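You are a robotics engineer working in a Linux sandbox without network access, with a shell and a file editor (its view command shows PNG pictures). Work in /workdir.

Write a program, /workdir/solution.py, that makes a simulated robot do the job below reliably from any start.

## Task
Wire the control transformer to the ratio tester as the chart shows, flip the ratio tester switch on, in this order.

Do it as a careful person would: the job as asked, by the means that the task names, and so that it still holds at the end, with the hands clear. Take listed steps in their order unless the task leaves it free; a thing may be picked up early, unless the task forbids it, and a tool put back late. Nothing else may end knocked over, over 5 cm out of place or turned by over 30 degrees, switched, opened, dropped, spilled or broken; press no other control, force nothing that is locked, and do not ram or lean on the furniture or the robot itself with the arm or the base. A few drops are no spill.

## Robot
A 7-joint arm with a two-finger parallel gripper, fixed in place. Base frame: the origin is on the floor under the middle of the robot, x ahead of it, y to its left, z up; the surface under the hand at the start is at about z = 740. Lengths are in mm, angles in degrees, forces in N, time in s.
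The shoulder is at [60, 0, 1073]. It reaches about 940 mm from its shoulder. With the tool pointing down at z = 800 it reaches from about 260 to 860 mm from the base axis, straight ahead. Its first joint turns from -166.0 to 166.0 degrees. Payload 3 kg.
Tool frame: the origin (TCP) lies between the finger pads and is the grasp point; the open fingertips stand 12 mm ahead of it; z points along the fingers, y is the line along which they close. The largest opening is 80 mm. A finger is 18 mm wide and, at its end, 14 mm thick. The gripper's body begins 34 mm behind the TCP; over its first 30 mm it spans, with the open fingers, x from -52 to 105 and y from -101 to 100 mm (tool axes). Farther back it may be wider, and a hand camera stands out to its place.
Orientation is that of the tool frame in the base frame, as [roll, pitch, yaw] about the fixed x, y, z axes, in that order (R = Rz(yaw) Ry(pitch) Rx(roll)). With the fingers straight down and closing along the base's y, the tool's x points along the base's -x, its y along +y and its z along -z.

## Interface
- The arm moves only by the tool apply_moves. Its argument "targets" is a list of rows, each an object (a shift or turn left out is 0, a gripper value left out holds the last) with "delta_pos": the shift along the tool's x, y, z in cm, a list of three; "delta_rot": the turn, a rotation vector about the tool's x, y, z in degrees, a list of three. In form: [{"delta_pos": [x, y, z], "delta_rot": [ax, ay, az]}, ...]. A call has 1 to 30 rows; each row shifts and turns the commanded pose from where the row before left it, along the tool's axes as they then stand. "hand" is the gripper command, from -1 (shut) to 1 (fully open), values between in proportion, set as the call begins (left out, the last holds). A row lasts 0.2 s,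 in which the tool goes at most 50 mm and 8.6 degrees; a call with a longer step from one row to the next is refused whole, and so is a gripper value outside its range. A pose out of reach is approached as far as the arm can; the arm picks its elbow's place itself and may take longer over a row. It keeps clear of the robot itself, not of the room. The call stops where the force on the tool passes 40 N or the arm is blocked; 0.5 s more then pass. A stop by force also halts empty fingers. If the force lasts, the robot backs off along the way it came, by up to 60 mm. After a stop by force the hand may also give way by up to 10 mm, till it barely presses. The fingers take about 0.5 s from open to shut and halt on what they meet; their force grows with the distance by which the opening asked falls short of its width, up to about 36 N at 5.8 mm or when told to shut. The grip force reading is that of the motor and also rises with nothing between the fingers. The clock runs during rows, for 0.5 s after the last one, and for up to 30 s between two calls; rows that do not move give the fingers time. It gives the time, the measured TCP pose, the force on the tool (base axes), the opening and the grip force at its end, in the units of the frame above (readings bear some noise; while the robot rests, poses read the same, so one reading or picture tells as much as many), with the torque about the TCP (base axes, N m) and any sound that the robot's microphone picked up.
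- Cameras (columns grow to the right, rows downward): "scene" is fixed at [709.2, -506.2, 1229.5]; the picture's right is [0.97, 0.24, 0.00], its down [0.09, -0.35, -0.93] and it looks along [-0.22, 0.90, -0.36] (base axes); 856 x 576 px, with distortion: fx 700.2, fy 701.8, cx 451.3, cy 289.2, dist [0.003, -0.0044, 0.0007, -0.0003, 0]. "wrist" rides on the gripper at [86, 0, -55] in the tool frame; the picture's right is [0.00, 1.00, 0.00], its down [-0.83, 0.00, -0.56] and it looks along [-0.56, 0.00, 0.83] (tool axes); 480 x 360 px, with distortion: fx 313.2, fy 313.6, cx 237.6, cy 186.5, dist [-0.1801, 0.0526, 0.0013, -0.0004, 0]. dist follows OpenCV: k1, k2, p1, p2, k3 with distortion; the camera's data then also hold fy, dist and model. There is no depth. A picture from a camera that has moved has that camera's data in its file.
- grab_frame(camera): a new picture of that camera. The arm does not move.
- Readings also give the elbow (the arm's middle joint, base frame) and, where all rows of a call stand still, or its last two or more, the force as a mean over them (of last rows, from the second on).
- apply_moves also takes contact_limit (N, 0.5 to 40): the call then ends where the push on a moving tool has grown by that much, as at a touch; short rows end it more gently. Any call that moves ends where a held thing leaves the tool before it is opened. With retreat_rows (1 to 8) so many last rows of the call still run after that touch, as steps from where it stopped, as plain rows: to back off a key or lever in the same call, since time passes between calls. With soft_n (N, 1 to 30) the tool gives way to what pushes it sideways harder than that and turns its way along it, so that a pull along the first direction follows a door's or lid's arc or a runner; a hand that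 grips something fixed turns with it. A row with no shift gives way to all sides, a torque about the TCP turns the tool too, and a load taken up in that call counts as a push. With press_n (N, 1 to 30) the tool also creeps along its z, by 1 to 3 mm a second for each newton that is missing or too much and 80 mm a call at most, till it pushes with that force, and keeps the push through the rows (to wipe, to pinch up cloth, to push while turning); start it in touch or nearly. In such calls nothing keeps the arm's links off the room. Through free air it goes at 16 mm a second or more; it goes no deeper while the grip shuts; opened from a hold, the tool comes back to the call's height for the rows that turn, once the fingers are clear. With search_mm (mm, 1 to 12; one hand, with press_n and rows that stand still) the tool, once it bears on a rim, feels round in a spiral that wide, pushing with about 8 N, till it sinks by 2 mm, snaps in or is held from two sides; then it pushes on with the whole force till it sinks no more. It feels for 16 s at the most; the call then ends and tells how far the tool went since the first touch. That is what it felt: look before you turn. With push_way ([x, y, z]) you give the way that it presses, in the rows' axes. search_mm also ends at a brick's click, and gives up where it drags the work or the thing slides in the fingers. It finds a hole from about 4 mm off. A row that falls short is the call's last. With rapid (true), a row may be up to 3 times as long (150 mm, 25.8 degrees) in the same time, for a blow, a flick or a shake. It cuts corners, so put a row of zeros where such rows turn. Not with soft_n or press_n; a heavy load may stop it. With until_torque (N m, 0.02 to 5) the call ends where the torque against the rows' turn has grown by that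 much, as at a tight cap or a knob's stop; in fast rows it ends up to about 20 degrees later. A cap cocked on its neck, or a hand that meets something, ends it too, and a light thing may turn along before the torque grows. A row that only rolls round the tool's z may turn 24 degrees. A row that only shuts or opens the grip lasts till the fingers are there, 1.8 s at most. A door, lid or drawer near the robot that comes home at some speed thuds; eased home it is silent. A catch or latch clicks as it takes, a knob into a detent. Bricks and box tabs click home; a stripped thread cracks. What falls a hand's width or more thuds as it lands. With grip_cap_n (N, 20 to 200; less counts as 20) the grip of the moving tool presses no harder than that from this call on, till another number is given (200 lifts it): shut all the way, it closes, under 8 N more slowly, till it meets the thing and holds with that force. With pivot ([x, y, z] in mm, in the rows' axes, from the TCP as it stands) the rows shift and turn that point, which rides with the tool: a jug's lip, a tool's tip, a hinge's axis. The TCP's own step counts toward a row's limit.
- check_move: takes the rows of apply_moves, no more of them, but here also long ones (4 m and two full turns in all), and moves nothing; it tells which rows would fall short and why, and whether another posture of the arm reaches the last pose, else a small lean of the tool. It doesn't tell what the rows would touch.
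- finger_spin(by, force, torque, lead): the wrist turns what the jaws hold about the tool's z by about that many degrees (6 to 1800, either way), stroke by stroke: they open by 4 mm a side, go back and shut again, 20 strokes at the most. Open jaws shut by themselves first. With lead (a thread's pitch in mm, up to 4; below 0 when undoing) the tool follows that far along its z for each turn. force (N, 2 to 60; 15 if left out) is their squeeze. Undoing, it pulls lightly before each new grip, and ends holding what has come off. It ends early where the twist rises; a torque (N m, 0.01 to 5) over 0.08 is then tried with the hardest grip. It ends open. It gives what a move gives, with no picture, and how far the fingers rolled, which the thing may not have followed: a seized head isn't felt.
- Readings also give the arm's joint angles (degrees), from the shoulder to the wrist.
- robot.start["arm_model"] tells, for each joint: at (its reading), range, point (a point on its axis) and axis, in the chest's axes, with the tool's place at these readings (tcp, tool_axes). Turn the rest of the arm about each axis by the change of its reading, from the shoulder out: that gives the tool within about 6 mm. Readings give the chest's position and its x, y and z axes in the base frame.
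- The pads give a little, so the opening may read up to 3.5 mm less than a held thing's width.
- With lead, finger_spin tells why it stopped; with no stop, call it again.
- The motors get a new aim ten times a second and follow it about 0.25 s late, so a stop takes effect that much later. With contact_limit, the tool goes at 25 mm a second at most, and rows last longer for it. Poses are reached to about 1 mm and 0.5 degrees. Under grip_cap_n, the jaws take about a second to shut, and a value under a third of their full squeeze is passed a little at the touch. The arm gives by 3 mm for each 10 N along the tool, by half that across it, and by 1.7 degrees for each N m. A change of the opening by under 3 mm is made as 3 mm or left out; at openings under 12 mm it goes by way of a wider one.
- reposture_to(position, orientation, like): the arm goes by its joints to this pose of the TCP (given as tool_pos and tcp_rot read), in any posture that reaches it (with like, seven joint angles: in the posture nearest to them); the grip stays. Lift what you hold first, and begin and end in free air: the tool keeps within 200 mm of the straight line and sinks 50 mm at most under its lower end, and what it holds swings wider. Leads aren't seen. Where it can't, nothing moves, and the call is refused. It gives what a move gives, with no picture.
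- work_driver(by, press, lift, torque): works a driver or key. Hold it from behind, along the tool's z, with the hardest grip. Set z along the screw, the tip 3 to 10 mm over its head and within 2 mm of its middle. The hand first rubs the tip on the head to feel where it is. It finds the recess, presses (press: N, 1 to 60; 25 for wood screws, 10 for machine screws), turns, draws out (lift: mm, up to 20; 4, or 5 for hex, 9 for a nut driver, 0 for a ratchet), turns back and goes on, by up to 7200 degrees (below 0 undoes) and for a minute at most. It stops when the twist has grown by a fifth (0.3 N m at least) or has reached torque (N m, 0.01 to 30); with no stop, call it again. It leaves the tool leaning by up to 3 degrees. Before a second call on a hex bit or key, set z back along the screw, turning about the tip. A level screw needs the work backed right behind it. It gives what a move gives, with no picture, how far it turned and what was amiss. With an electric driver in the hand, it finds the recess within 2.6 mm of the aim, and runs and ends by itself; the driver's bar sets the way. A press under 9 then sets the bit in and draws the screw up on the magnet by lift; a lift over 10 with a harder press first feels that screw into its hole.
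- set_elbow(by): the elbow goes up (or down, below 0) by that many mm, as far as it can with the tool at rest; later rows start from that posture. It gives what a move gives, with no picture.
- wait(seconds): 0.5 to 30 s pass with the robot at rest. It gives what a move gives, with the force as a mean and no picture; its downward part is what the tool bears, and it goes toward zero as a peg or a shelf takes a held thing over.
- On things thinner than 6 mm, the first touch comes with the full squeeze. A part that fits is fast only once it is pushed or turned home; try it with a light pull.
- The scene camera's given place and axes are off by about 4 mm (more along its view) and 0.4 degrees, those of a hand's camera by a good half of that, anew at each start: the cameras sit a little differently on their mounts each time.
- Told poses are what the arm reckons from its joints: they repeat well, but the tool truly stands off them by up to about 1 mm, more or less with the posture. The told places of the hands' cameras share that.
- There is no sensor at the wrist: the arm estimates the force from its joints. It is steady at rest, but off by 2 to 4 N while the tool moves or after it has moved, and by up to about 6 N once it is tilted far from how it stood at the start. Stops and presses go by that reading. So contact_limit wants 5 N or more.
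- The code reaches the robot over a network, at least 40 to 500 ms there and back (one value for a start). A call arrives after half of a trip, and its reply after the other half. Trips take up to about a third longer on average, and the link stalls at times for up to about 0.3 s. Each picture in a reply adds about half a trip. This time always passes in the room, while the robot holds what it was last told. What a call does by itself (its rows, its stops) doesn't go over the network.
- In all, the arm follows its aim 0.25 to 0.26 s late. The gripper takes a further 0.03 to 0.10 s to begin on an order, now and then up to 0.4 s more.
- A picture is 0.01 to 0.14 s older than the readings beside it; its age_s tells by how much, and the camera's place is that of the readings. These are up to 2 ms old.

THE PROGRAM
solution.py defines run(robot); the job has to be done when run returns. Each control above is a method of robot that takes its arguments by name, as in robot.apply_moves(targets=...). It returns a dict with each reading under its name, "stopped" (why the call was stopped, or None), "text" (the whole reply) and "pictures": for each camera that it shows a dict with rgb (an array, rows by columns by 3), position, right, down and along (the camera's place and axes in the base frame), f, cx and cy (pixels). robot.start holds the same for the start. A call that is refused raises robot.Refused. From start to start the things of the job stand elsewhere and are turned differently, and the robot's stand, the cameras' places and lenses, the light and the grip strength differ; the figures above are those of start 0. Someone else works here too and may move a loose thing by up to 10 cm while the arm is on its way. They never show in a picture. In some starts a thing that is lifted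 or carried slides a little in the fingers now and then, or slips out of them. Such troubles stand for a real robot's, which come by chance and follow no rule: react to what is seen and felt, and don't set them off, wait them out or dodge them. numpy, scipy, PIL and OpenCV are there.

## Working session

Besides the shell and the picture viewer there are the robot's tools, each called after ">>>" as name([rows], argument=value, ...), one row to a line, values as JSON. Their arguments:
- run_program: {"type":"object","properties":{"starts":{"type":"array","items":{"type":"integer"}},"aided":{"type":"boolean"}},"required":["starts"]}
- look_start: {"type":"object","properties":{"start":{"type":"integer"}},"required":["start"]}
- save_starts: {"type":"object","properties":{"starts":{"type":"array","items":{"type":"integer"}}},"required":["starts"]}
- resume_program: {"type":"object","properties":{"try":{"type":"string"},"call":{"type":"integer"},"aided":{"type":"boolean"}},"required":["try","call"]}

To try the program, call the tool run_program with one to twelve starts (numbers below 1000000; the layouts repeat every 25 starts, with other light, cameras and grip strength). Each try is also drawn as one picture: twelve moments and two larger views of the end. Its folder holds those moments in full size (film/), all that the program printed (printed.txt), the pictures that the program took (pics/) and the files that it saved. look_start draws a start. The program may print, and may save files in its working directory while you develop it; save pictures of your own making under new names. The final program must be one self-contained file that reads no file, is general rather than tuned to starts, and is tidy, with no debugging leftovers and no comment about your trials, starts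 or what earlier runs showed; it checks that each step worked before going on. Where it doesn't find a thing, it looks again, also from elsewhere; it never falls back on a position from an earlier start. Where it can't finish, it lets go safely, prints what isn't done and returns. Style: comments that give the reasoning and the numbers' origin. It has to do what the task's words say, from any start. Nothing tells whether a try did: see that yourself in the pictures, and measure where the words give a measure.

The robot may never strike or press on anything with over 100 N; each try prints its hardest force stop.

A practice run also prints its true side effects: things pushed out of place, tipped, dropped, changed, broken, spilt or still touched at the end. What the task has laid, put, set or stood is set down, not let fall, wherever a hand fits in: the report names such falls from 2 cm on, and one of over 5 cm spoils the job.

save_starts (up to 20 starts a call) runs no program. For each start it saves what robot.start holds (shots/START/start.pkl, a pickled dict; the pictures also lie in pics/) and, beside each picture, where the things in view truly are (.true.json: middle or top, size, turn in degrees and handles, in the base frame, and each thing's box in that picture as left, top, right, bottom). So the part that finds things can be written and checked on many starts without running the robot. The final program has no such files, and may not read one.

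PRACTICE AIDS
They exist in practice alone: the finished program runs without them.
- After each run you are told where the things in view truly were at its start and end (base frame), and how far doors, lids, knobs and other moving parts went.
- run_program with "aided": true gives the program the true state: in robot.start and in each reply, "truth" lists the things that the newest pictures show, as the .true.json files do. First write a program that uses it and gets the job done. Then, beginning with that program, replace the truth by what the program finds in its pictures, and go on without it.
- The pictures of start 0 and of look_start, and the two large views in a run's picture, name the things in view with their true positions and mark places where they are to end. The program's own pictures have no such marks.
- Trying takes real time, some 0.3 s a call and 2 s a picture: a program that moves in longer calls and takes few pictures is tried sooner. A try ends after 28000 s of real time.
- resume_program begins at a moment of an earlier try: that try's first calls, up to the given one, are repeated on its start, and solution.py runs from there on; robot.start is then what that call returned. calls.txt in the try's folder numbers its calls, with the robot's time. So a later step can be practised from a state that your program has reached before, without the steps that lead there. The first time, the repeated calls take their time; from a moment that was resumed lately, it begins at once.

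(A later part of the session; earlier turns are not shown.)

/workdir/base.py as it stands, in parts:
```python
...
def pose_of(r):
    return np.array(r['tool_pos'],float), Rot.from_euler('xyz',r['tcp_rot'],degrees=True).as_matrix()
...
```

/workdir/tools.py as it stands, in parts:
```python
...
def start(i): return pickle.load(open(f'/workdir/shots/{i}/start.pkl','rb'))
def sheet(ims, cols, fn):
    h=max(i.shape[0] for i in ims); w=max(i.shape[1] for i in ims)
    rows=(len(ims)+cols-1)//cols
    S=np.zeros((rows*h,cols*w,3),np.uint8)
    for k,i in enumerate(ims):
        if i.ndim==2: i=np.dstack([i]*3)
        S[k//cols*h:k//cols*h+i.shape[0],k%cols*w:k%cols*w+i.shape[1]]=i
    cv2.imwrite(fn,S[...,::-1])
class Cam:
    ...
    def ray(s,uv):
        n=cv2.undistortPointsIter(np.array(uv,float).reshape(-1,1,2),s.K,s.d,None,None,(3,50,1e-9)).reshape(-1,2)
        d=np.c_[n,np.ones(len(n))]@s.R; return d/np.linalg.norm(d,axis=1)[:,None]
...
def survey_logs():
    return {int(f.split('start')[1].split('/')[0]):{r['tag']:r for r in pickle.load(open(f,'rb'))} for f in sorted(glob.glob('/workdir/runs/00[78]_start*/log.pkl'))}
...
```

View /workdir/v/a.png

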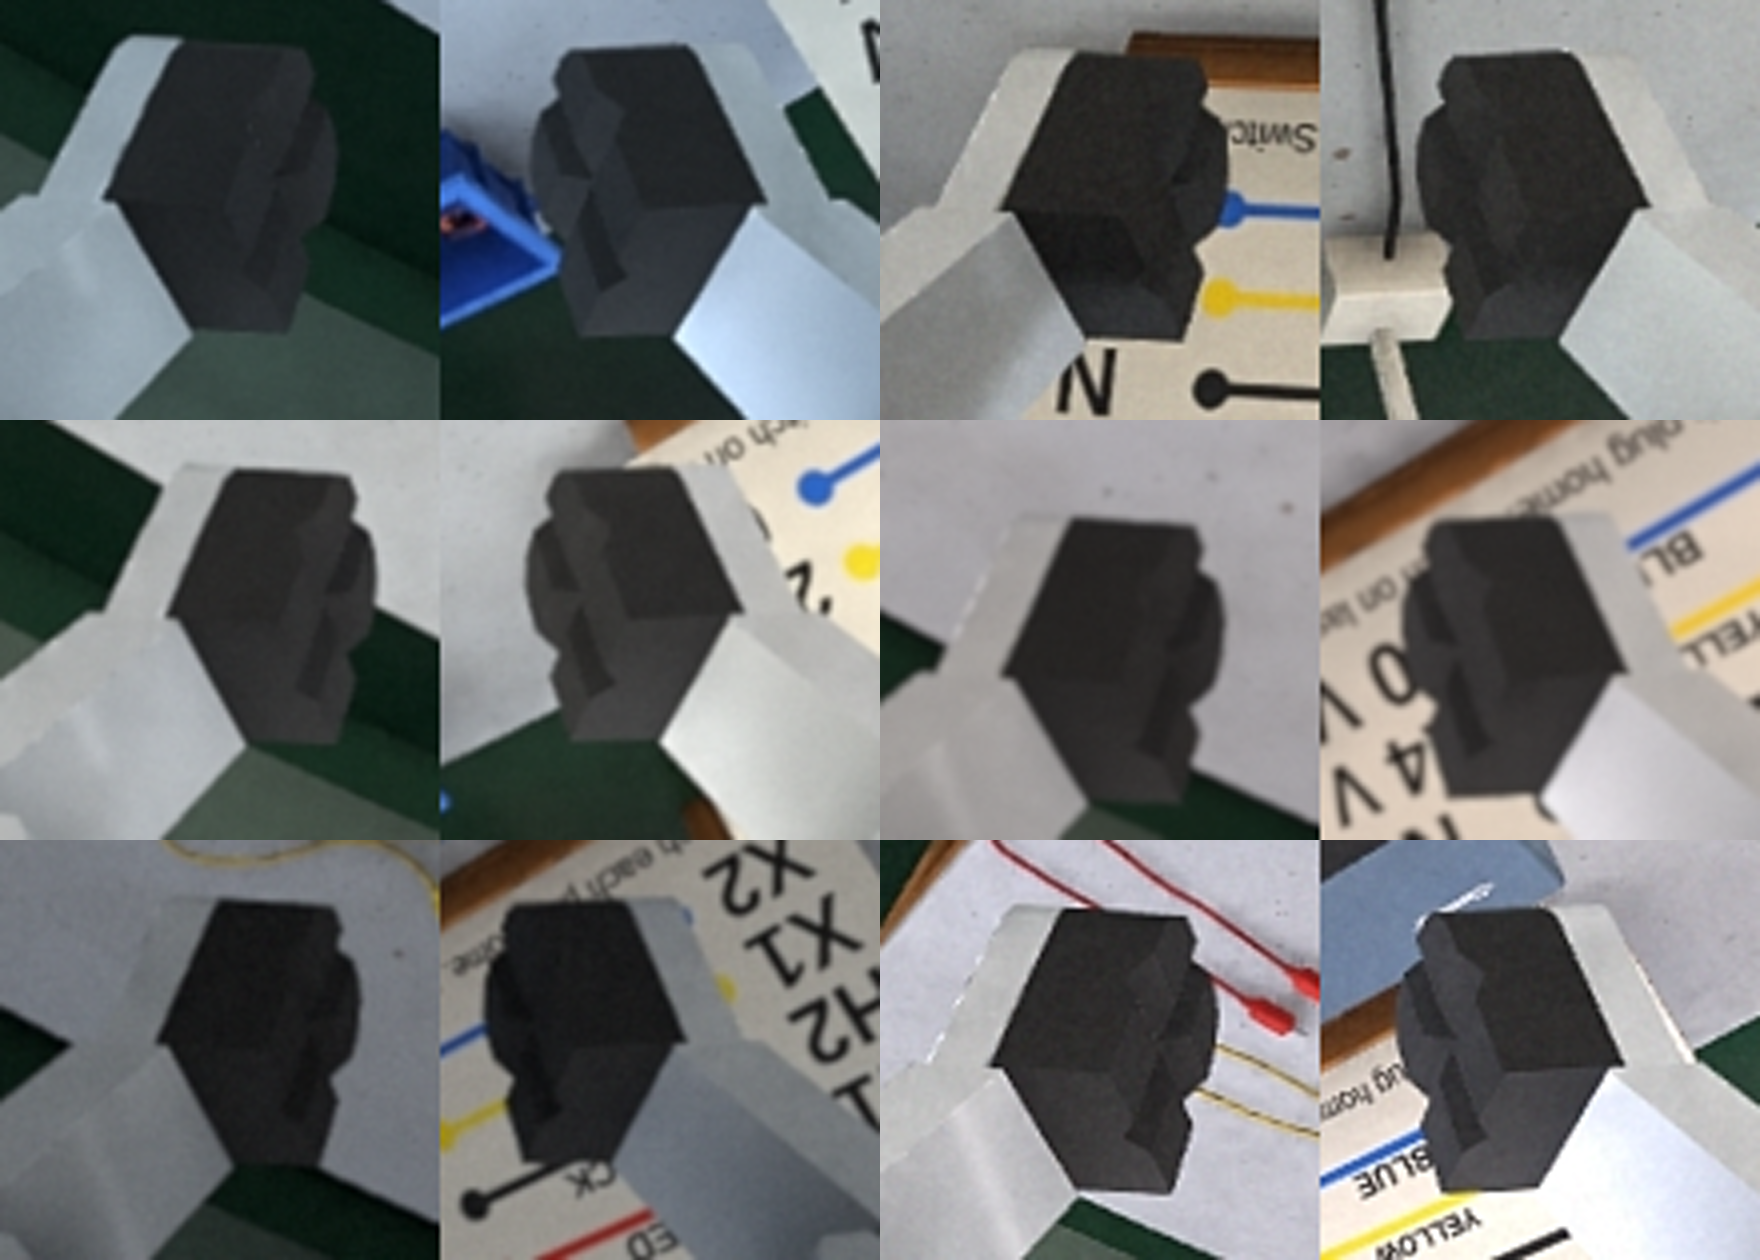

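```bash
cd /workdir && python -c "
from tools import *
import glob
fs=sorted(glob.glob('runs/005_start3/pics/*wrist.png'))
sheet([cv2.imread(f)[...,::-1] for f in fs[1:13]],4,'v/a.png')
from base import *
for k in range(0,25,4):
    s=start(k); p,R=pose_of(s); w=s['pictures']['wrist']; print(np.round(R.T@(np.array(w['position'])-p),1),np.round(R.T@w['along'],3),w['f'],w['cx'],w['cy'],[k for k in w])
"
```

```text
[ 84.7  -0.1 -56. ] [-0.563  0.001  0.827] 313.2 237.6 186.5 ['position', 'right', 'down', 'along', 'f', 'cx', 'cy', 'fy', 'dist', 'model', 'age_s', 'rgb']
[ 84.9  -0.1 -55.9] [-0.564  0.001  0.826] 313.2 237.6 186.5 ['position', 'right', 'down', 'along', 'f', 'cx', 'cy', 'fy', 'dist', 'model', 'age_s', 'rgb']
[ 85.    0.1 -55.8] [-0.561 -0.     0.828] 313.2 237.6 186.5 ['position', 'right', 'down', 'along', 'f', 'cx', 'cy', 'fy', 'dist', 'model', 'age_s', 'rgb']
[ 84.6  -0.6 -55.9] [-0.562  0.002  0.827] 313.2 237.6 186.5 ['position', 'right', 'down', 'along', 'f', 'cx', 'cy', 'fy', 'dist', 'model', 'age_s', 'rgb']
[ 84.8  -0.1 -55.9] [-0.561  0.     0.828] 313.2 237.6 186.5 ['position', 'right', 'down', 'along', 'f', 'cx', 'cy', 'fy', 'dist', 'model', 'age_s', 'rgb']
[ 84.7   0.  -55.6] [-0.561 -0.     0.828] 313.2 237.6 186.5 ['position', 'right', 'down', 'along', 'f', 'cx', 'cy', 'fy', 'dist', 'model', 'age_s', 'rgb']
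[ 84.9  -0.3 -56. ] [-0.562  0.002  0.827] 313.2 237.6 186.5 ['position', 'right', 'down', 'along', 'f', 'cx', 'cy', 'fy', 'dist', 'model', 'age_s', 'rgb']
```

View /workdir/v/a.png

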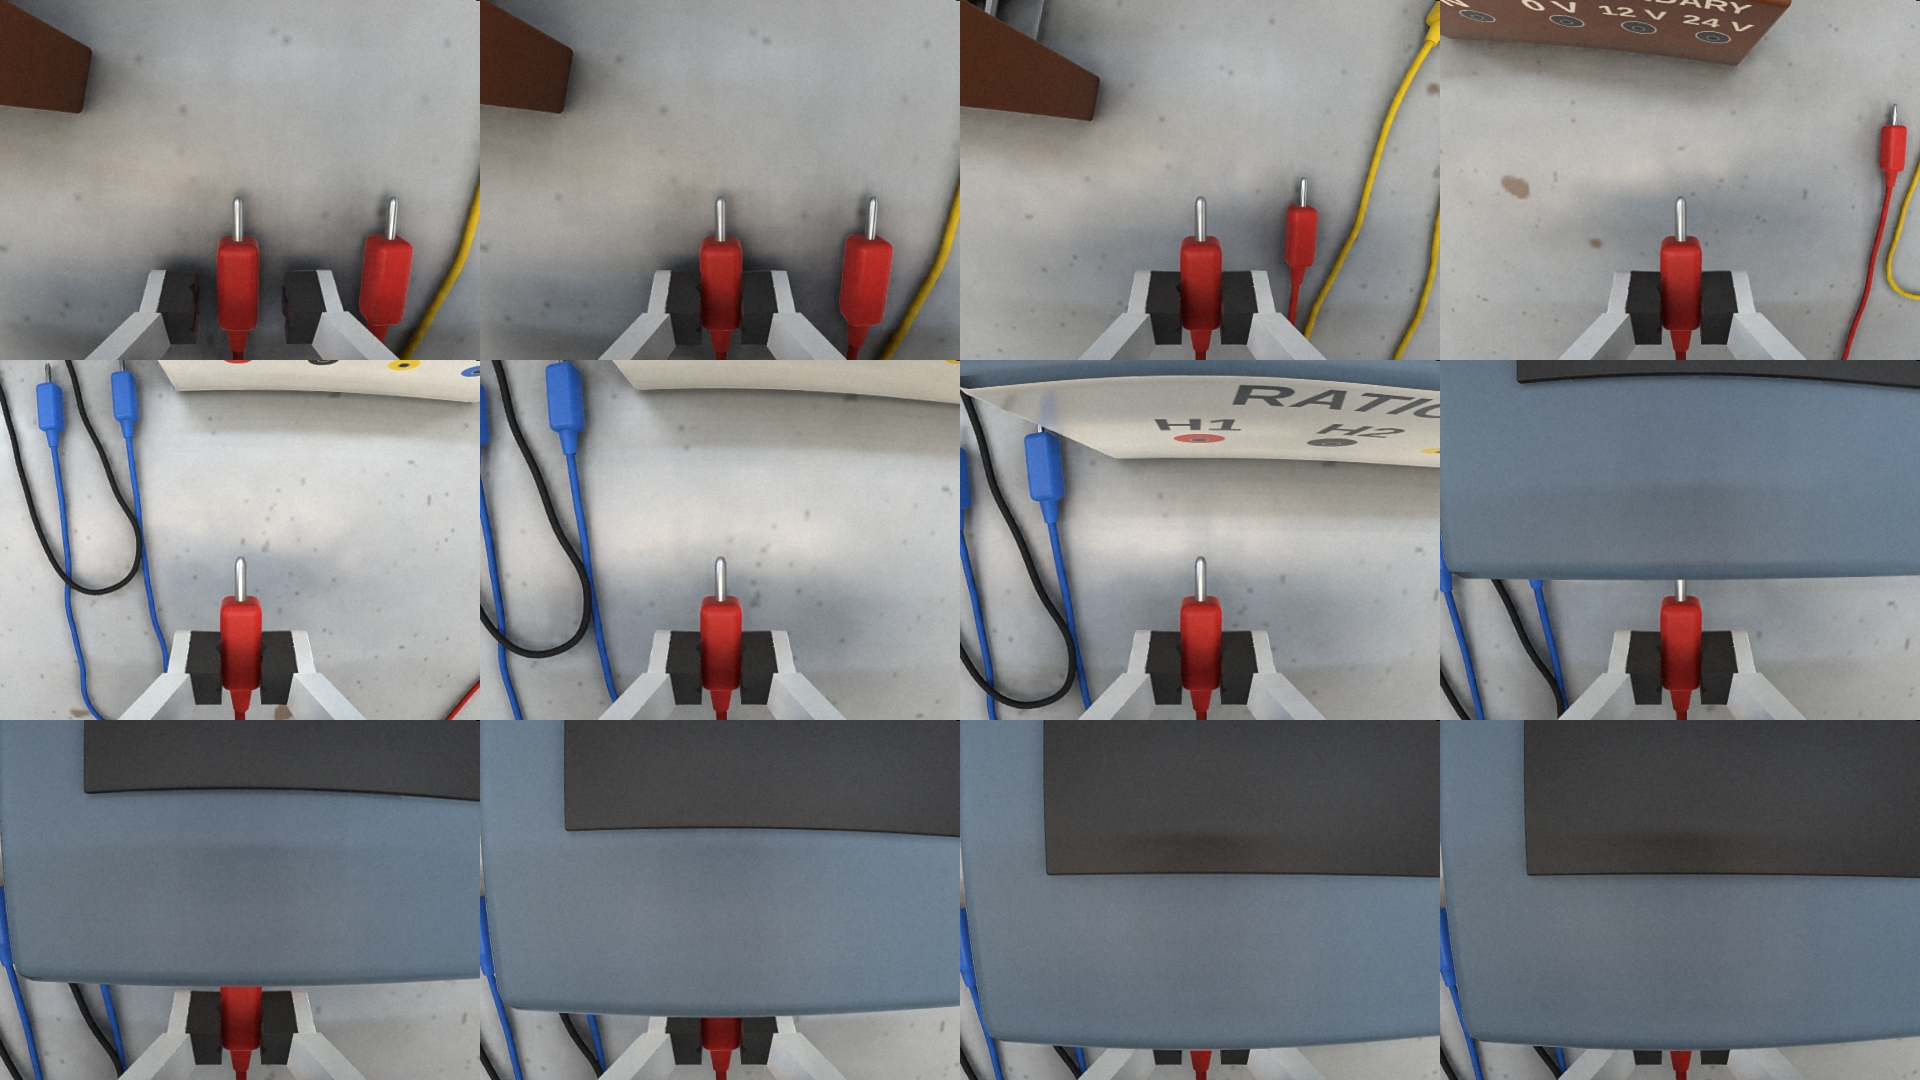

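```bash
mkdir -p /workdir/src && cd /workdir && cat > t10.py <<'E'
from tools import *; from base import *
def corner(rgb, side):
    g=np.log(rgb.astype(np.float32).mean(2)+10)
    if side>0: g=g[:,::-1]
    v,u=np.mgrid[-30:31,-30:31].astype(np.float32)
    d=(u-np.where(v<0,-0.48*v,0.60*v))
    k=-d*np.exp(-d*d/4.5)*((abs(v)>4)&(abs(v)<27))
    r=cv2.filter2D(np.ascontiguousarray(g),-1,k)
    w=r[285:330,50:100]; j,i=np.unravel_index(w.argmax(),w.shape); j+=285;i+=50
    du=(r[j,i+1]-r[j,i-1])/2/(2*r[j,i]-r[j,i+1]-r[j,i-1]); dv=(r[j+1,i]-r[j-1,i])/2/(2*r[j,i]-r[j+1,i]-r[j-1,i])
    return np.array([i+du if side<0 else 479-i-du,j+dv]), r[j,i]/abs(k).sum()*2
out=[]
D=survey_logs()
for k in list(range(25))+list(D):
    if k<25: s=start(k); pics=[(s,s['pictures']['wrist'])]
    else: pics=[(D[k][t]['state'],D[k][t]['pictures']['wrist']) for t in ('sweep','both','tester')]
    rows=[]
    for s,p in pics:
        c=Cam(p); P,R=pose_of(s); row=[]
        for side in (-1,1):
            uv,q=corner(p['rgb'],side); d=c.ray(uv)[0]@R; o=(c.c-P)@R
            row+=[*uv,q,*(o+d*(side*50-o[1])/d[1])]
        rows.append(row)
    rows=np.array(rows); out.append(rows.mean(0))
    if k%5==0: print(k,np.round(rows.mean(0),1),np.round(np.ptp(rows,axis=0)[[0,1,6,7]],2), s['tool_pos'])
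out=np.array(out); print(np.round(out.mean(0),2)); print(np.round(out.std(0),2)); print(out[:,[2,8]].min())
for k in range(25): s=start(k); print(s['tool_pos'],s['tcp_rot'],s['chest position'],end=' | ')
E
python t10.py
```

```text
0 [ 66.1 301.4   1.3   9.7 -50.   -5.1 409.9 302.1   1.2   9.9  50.   -5.6] [0. 0. 0. 0.] [525.1, 176.1, 1195.5]
5 [ 72.9 305.7   1.1   6.1 -50.   -3.6 412.3 304.4   1.1  10.6  50.   -6.5] [0. 0. 0. 0.] [433.3, -126.8, 1147.7]
10 [ 59.7 315.5   1.2   9.6 -50.   -9.5 405.6 315.7   1.2   5.   50.   -6.7] [0. 0. 0. 0.] [343.1, 343.6, 1122.5]
15 [ 78.9 302.5   1.2   2.5 -50.    0.9 390.8 302.2   1.1  -1.1  50.    3.4] [0. 0. 0. 0.] [247.5, 358.0, 1197.0]
20 [ 67.8 307.9   1.3   7.6 -50.   -5.2 404.6 307.3   1.3   6.2  50.   -4.1] [0. 0. 0. 0.] [75.0, 390.8, 1177.7]
25 [ 77.7 311.9   1.2   1.6 -50.   -2.8 415.6 310.5   1.3  10.9  50.   -8.9] [0.02 0.07 0.05 0.13] [391.8, 498.6, 931.1]
30 [ 73.9 311.1   1.1   4.3 -50.   -4.3 412.8 310.3   1.1   9.4  50.   -7.6] [0.11 0.21 0.03 0.09] [530.1, 225.4, 930.5]
35 [ 59.3 305.2   1.2  12.9 -50.   -8.6 405.9 305.8   1.2   6.6  50.   -4.4] [0.1  0.11 0.02 0.07] [286.9, 603.5, 929.6]
40 [ 70.8 307.5   1.2   6.2 -50.   -4.3 406.2 308.1   1.3   6.8  50.   -5.2] [0.22 0.13 0.01 0.01] [392.5, 427.8, 930.2]
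45 [ 66.1 312.8   1.3   7.8 -50.   -7.2 412.6 312.3   1.3   9.   50.   -8. ] [0.12 0.08 0.1  0.12] [357.4, 463.6, 929.5]
[ 68.67 307.7    1.19   7.2  -50.    -4.99 406.76 307.39   1.2    7.3
  50.    -5.03]
[6.78 6.74 0.07 2.93 0.   3.5  6.65 6.64 0.09 3.01 0.   3.45]
0.9844558835029602
[525.1, 176.1, 1195.5] [-180.0, 0.0, -180.0] [-0.1, 0.1, 1073.2] | [402.2, 81.2, 1110.8] [-180.0, 0.0, -180.0] [0.2, 0.1, 1073.0] | [433.6, 271.5, 1188.0] [180.0, 0.0, -180.0] [0.1, 0.1, 1073.0] | [468.9, 246.0, 1133.9] [-180.0, 0.0, -180.0] [0.0, 0.1, 1073.0] | [392.8, -6.4, 1185.2] [179.9, 0.0, 179.9] [0.1, -0.0, 1073.0] | [433.3, -126.8, 1147.7] [179.9, 0.0, 180.0] [-0.1, 0.2, 1073.0] | [431.0, 292.1, 1107.1] [180.0, 0.0, 180.0] [0.3, -0.0, 1073.0] | [415.7, 249.6, 1169.4] [-180.0, 0.0, 179.9] [0.0, 0.1, 1073.0] | [376.1, 306.4, 1115.0] [180.0, 0.0, -180.0] [-0.1, -0.0, 1073.1] | [540.2, 68.3, 1170.4] [-180.0, 0.0, -180.0] [0.1, 0.1, 1073.1] | [343.1, 343.6, 1122.5] [-180.0, -0.1, 179.9] [-0.2, 0.1, 1072.9] | [305.3, 447.9, 1123.8] [-180.0, 0.1, 179.9] [0.0, 0.0, 1073.1] | [506.5, 82.3, 1138.2] [180.0, 0.0, 180.0] [0.1, 0.1, 1072.9] | [506.3, 87.1, 1210.2] [-180.0, 0.0, -180.0] [0.0, -0.1, 1073.0] | [377.8, 298.7, 1161.0] [180.0, 0.0, -180.0] [-0.0, -0.0, 1073.2] | [247.5, 358.0, 1197.0] [-179.9, 0.0, 180.0] [-0.1, -0.1, 1073.1] | [489.3, 247.1, 1164.0] [-179.9, 0.0, -180.0] [-0.2, 0.0, 1073.2] | [427.7, 2.0, 1118.8] [-180.0, 0.0, 180.0] [0.0, 0.2, 1073.1] | [-18.3, 543.4, 1159.2] [179.8, -0.1, 179.9] [0.0, -0.0, 1073.1] | [399.1, 95.6, 1153.9] [180.0, 0.0, -179.9] [-0.0, 0.0, 1073.0] | [75.0, 390.8, 1177.7] [180.0, 0.0, -180.0] [0.0, -0.2, 1072.9] | [342.2, 435.8, 1161.1] [-180.0, 0.0, -180.0] [-0.0, -0.0, 1072.9] | [439.1, 37.9, 1199.6] [-180.0, -0.1, -179.9] [-0.1, -0.0, 1072.9] | [445.0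, 330.9, 1161.7] [180.0, 0.1, 180.0] [0.1, 0.0, 1073.0] | [504.5, 16.6, 1117.3] [-179.8, -0.1, -179.9] [0.1, -0.3, 1072.9] | 
```

```bash
cd /workdir && cat >> t10.py <<'E'

print()
def corner2(rgb, side, u0):
    g=np.log(rgb.astype(np.float32).mean(2)+10)
    if side>0: g=g[:,::-1]
    v,u=np.mgrid[-30:31,-30:31].astype(np.float32)
    d=(u-np.where(v<0,-0.27*v,0.33*v))
    k=-d*np.exp(-d*d/4.5)*((abs(v)>4)&(abs(v)<27))
    r=cv2.filter2D(np.ascontiguousarray(g),-1,k)
    w=r[285:330,u0-25:u0+25]; j,i=np.unravel_index(w.argmax(),w.shape); j+=285;i+=u0-25
    du=(r[j,i+1]-r[j,i-1])/2/(2*r[j,i]-r[j,i+1]-r[j,i-1]); dv=(r[j+1,i]-r[j-1,i])/2/(2*r[j,i]-r[j+1,i]-r[j-1,i])
    return np.array([i+du if side<0 else 479-i-du,j+dv])
for k in list(D)[:12]:
    if 'H2' not in D[k]: continue
    def sep(t,fn):
        c=Cam(D[k][t]['pictures']['wrist']); d=c.ray([fn(c.rgb,-1),fn(c.rgb,1)])@c.R.T; return d[1,0]/d[1,2]-d[0,0]/d[0,2], D[k][t]['state']['width']
    a,wa=sep('both',lambda r,s:corner(r,s)[0]); b,wb=sep('H2',lambda r,s:corner2(r,s,148))
    depth=(wa-wb)/(a-b); print(k,wa,wb,round(depth,1),round((a*depth-wa)/2,2))
E
python t10.py | tail -13
```

```text
[525.1, 176.1, 1195.5] [-180.0, 0.0, -180.0] [-0.1, 0.1, 1073.2] | [402.2, 81.2, 1110.8] [-180.0, 0.0, -180.0] [0.2, 0.1, 1073.0] | [433.6, 271.5, 1188.0] [180.0, 0.0, -180.0] [0.1, 0.1, 1073.0] | [468.9, 246.0, 1133.9] [-180.0, 0.0, -180.0] [0.0, 0.1, 1073.0] | [392.8, -6.4, 1185.2] [179.9, 0.0, 179.9] [0.1, -0.0, 1073.0] | [433.3, -126.8, 1147.7] [179.9, 0.0, 180.0] [-0.1, 0.2, 1073.0] | [431.0, 292.1, 1107.1] [180.0, 0.0, 180.0] [0.3, -0.0, 1073.0] | [415.7, 249.6, 1169.4] [-180.0, 0.0, 179.9] [0.0, 0.1, 1073.0] | [376.1, 306.4, 1115.0] [180.0, 0.0, -180.0] [-0.1, -0.0, 1073.1] | [540.2, 68.3, 1170.4] [-180.0, 0.0, -180.0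] [0.1, 0.1, 1073.1] | [343.1, 343.6, 1122.5] [-180.0, -0.1, 179.9] [-0.2, 0.1, 1072.9] | [305.3, 447.9, 1123.8] [-180.0, 0.1, 179.9] [0.0, 0.0, 1073.1] | [506.5, 82.3, 1138.2] [180.0, 0.0, 180.0] [0.1, 0.1, 1072.9] | [506.3, 87.1, 1210.2] [-180.0, 0.0, -180.0] [0.0, -0.1, 1073.0] | [377.8, 298.7, 1161.0] [180.0, 0.0, -180.0] [-0.0, -0.0, 1073.2] | [247.5, 358.0, 1197.0] [-179.9, 0.0, 180.0] [-0.1, -0.1, 1073.1] | [489.3, 247.1, 1164.0] [-179.9, 0.0, -180.0] [-0.2, 0.0, 1073.2] | [427.7, 2.0, 1118.8] [-180.0, 0.0, 180.0] [0.0, 0.2, 1073.1] | [-18.3, 543.4, 1159.2] [179.8, -0.1, 179.9] [0.0, -0.0, 1073.1] | [399.1, 95.6, 1153.9] [180.0, 0.0, -179.9] [-0.0, 0.0, 1073.0] | [75.0, 390.8, 1177.7] [180.0, 0.0, -180.0] [0.0, -0.2, 1072.9] | [342.2, 435.8, 1161.1] [-180.0, 0.0, -180.0] [-0.0, -0.0, 1072.9] | [439.1, 37.9, 1199.6] [-180.0, -0.1, -179.9] [-0.1, -0.0, 1072.9] | [445.0, 330.9, 1161.7] [180.0, 0.1, 180.0] [0.1, 0.0, 1073.0] | [504.5, 16.6, 1117.3] [-179.8, -0.1, -179.9] [0.1, -0.3, 1072.9] | 
25 79.9 32.0 83.3 8.88
26 80.0 32.4 79.5 8.68
27 80.0 32.5 86.4 8.55
28 80.0 31.8 81.1 8.72
29 80.1 32.6 83.3 8.58
30 80.1 32.2 83.2 8.86
31 80.1 32.1 81.0 8.88
32 79.9 32.0 81.7 8.65
33 80.1 31.9 80.9 8.81
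34 80.0 31.7 78.6 8.71
35 79.9 31.7 80.7 8.56
36 80.0 32.1 86.2 8.83
```

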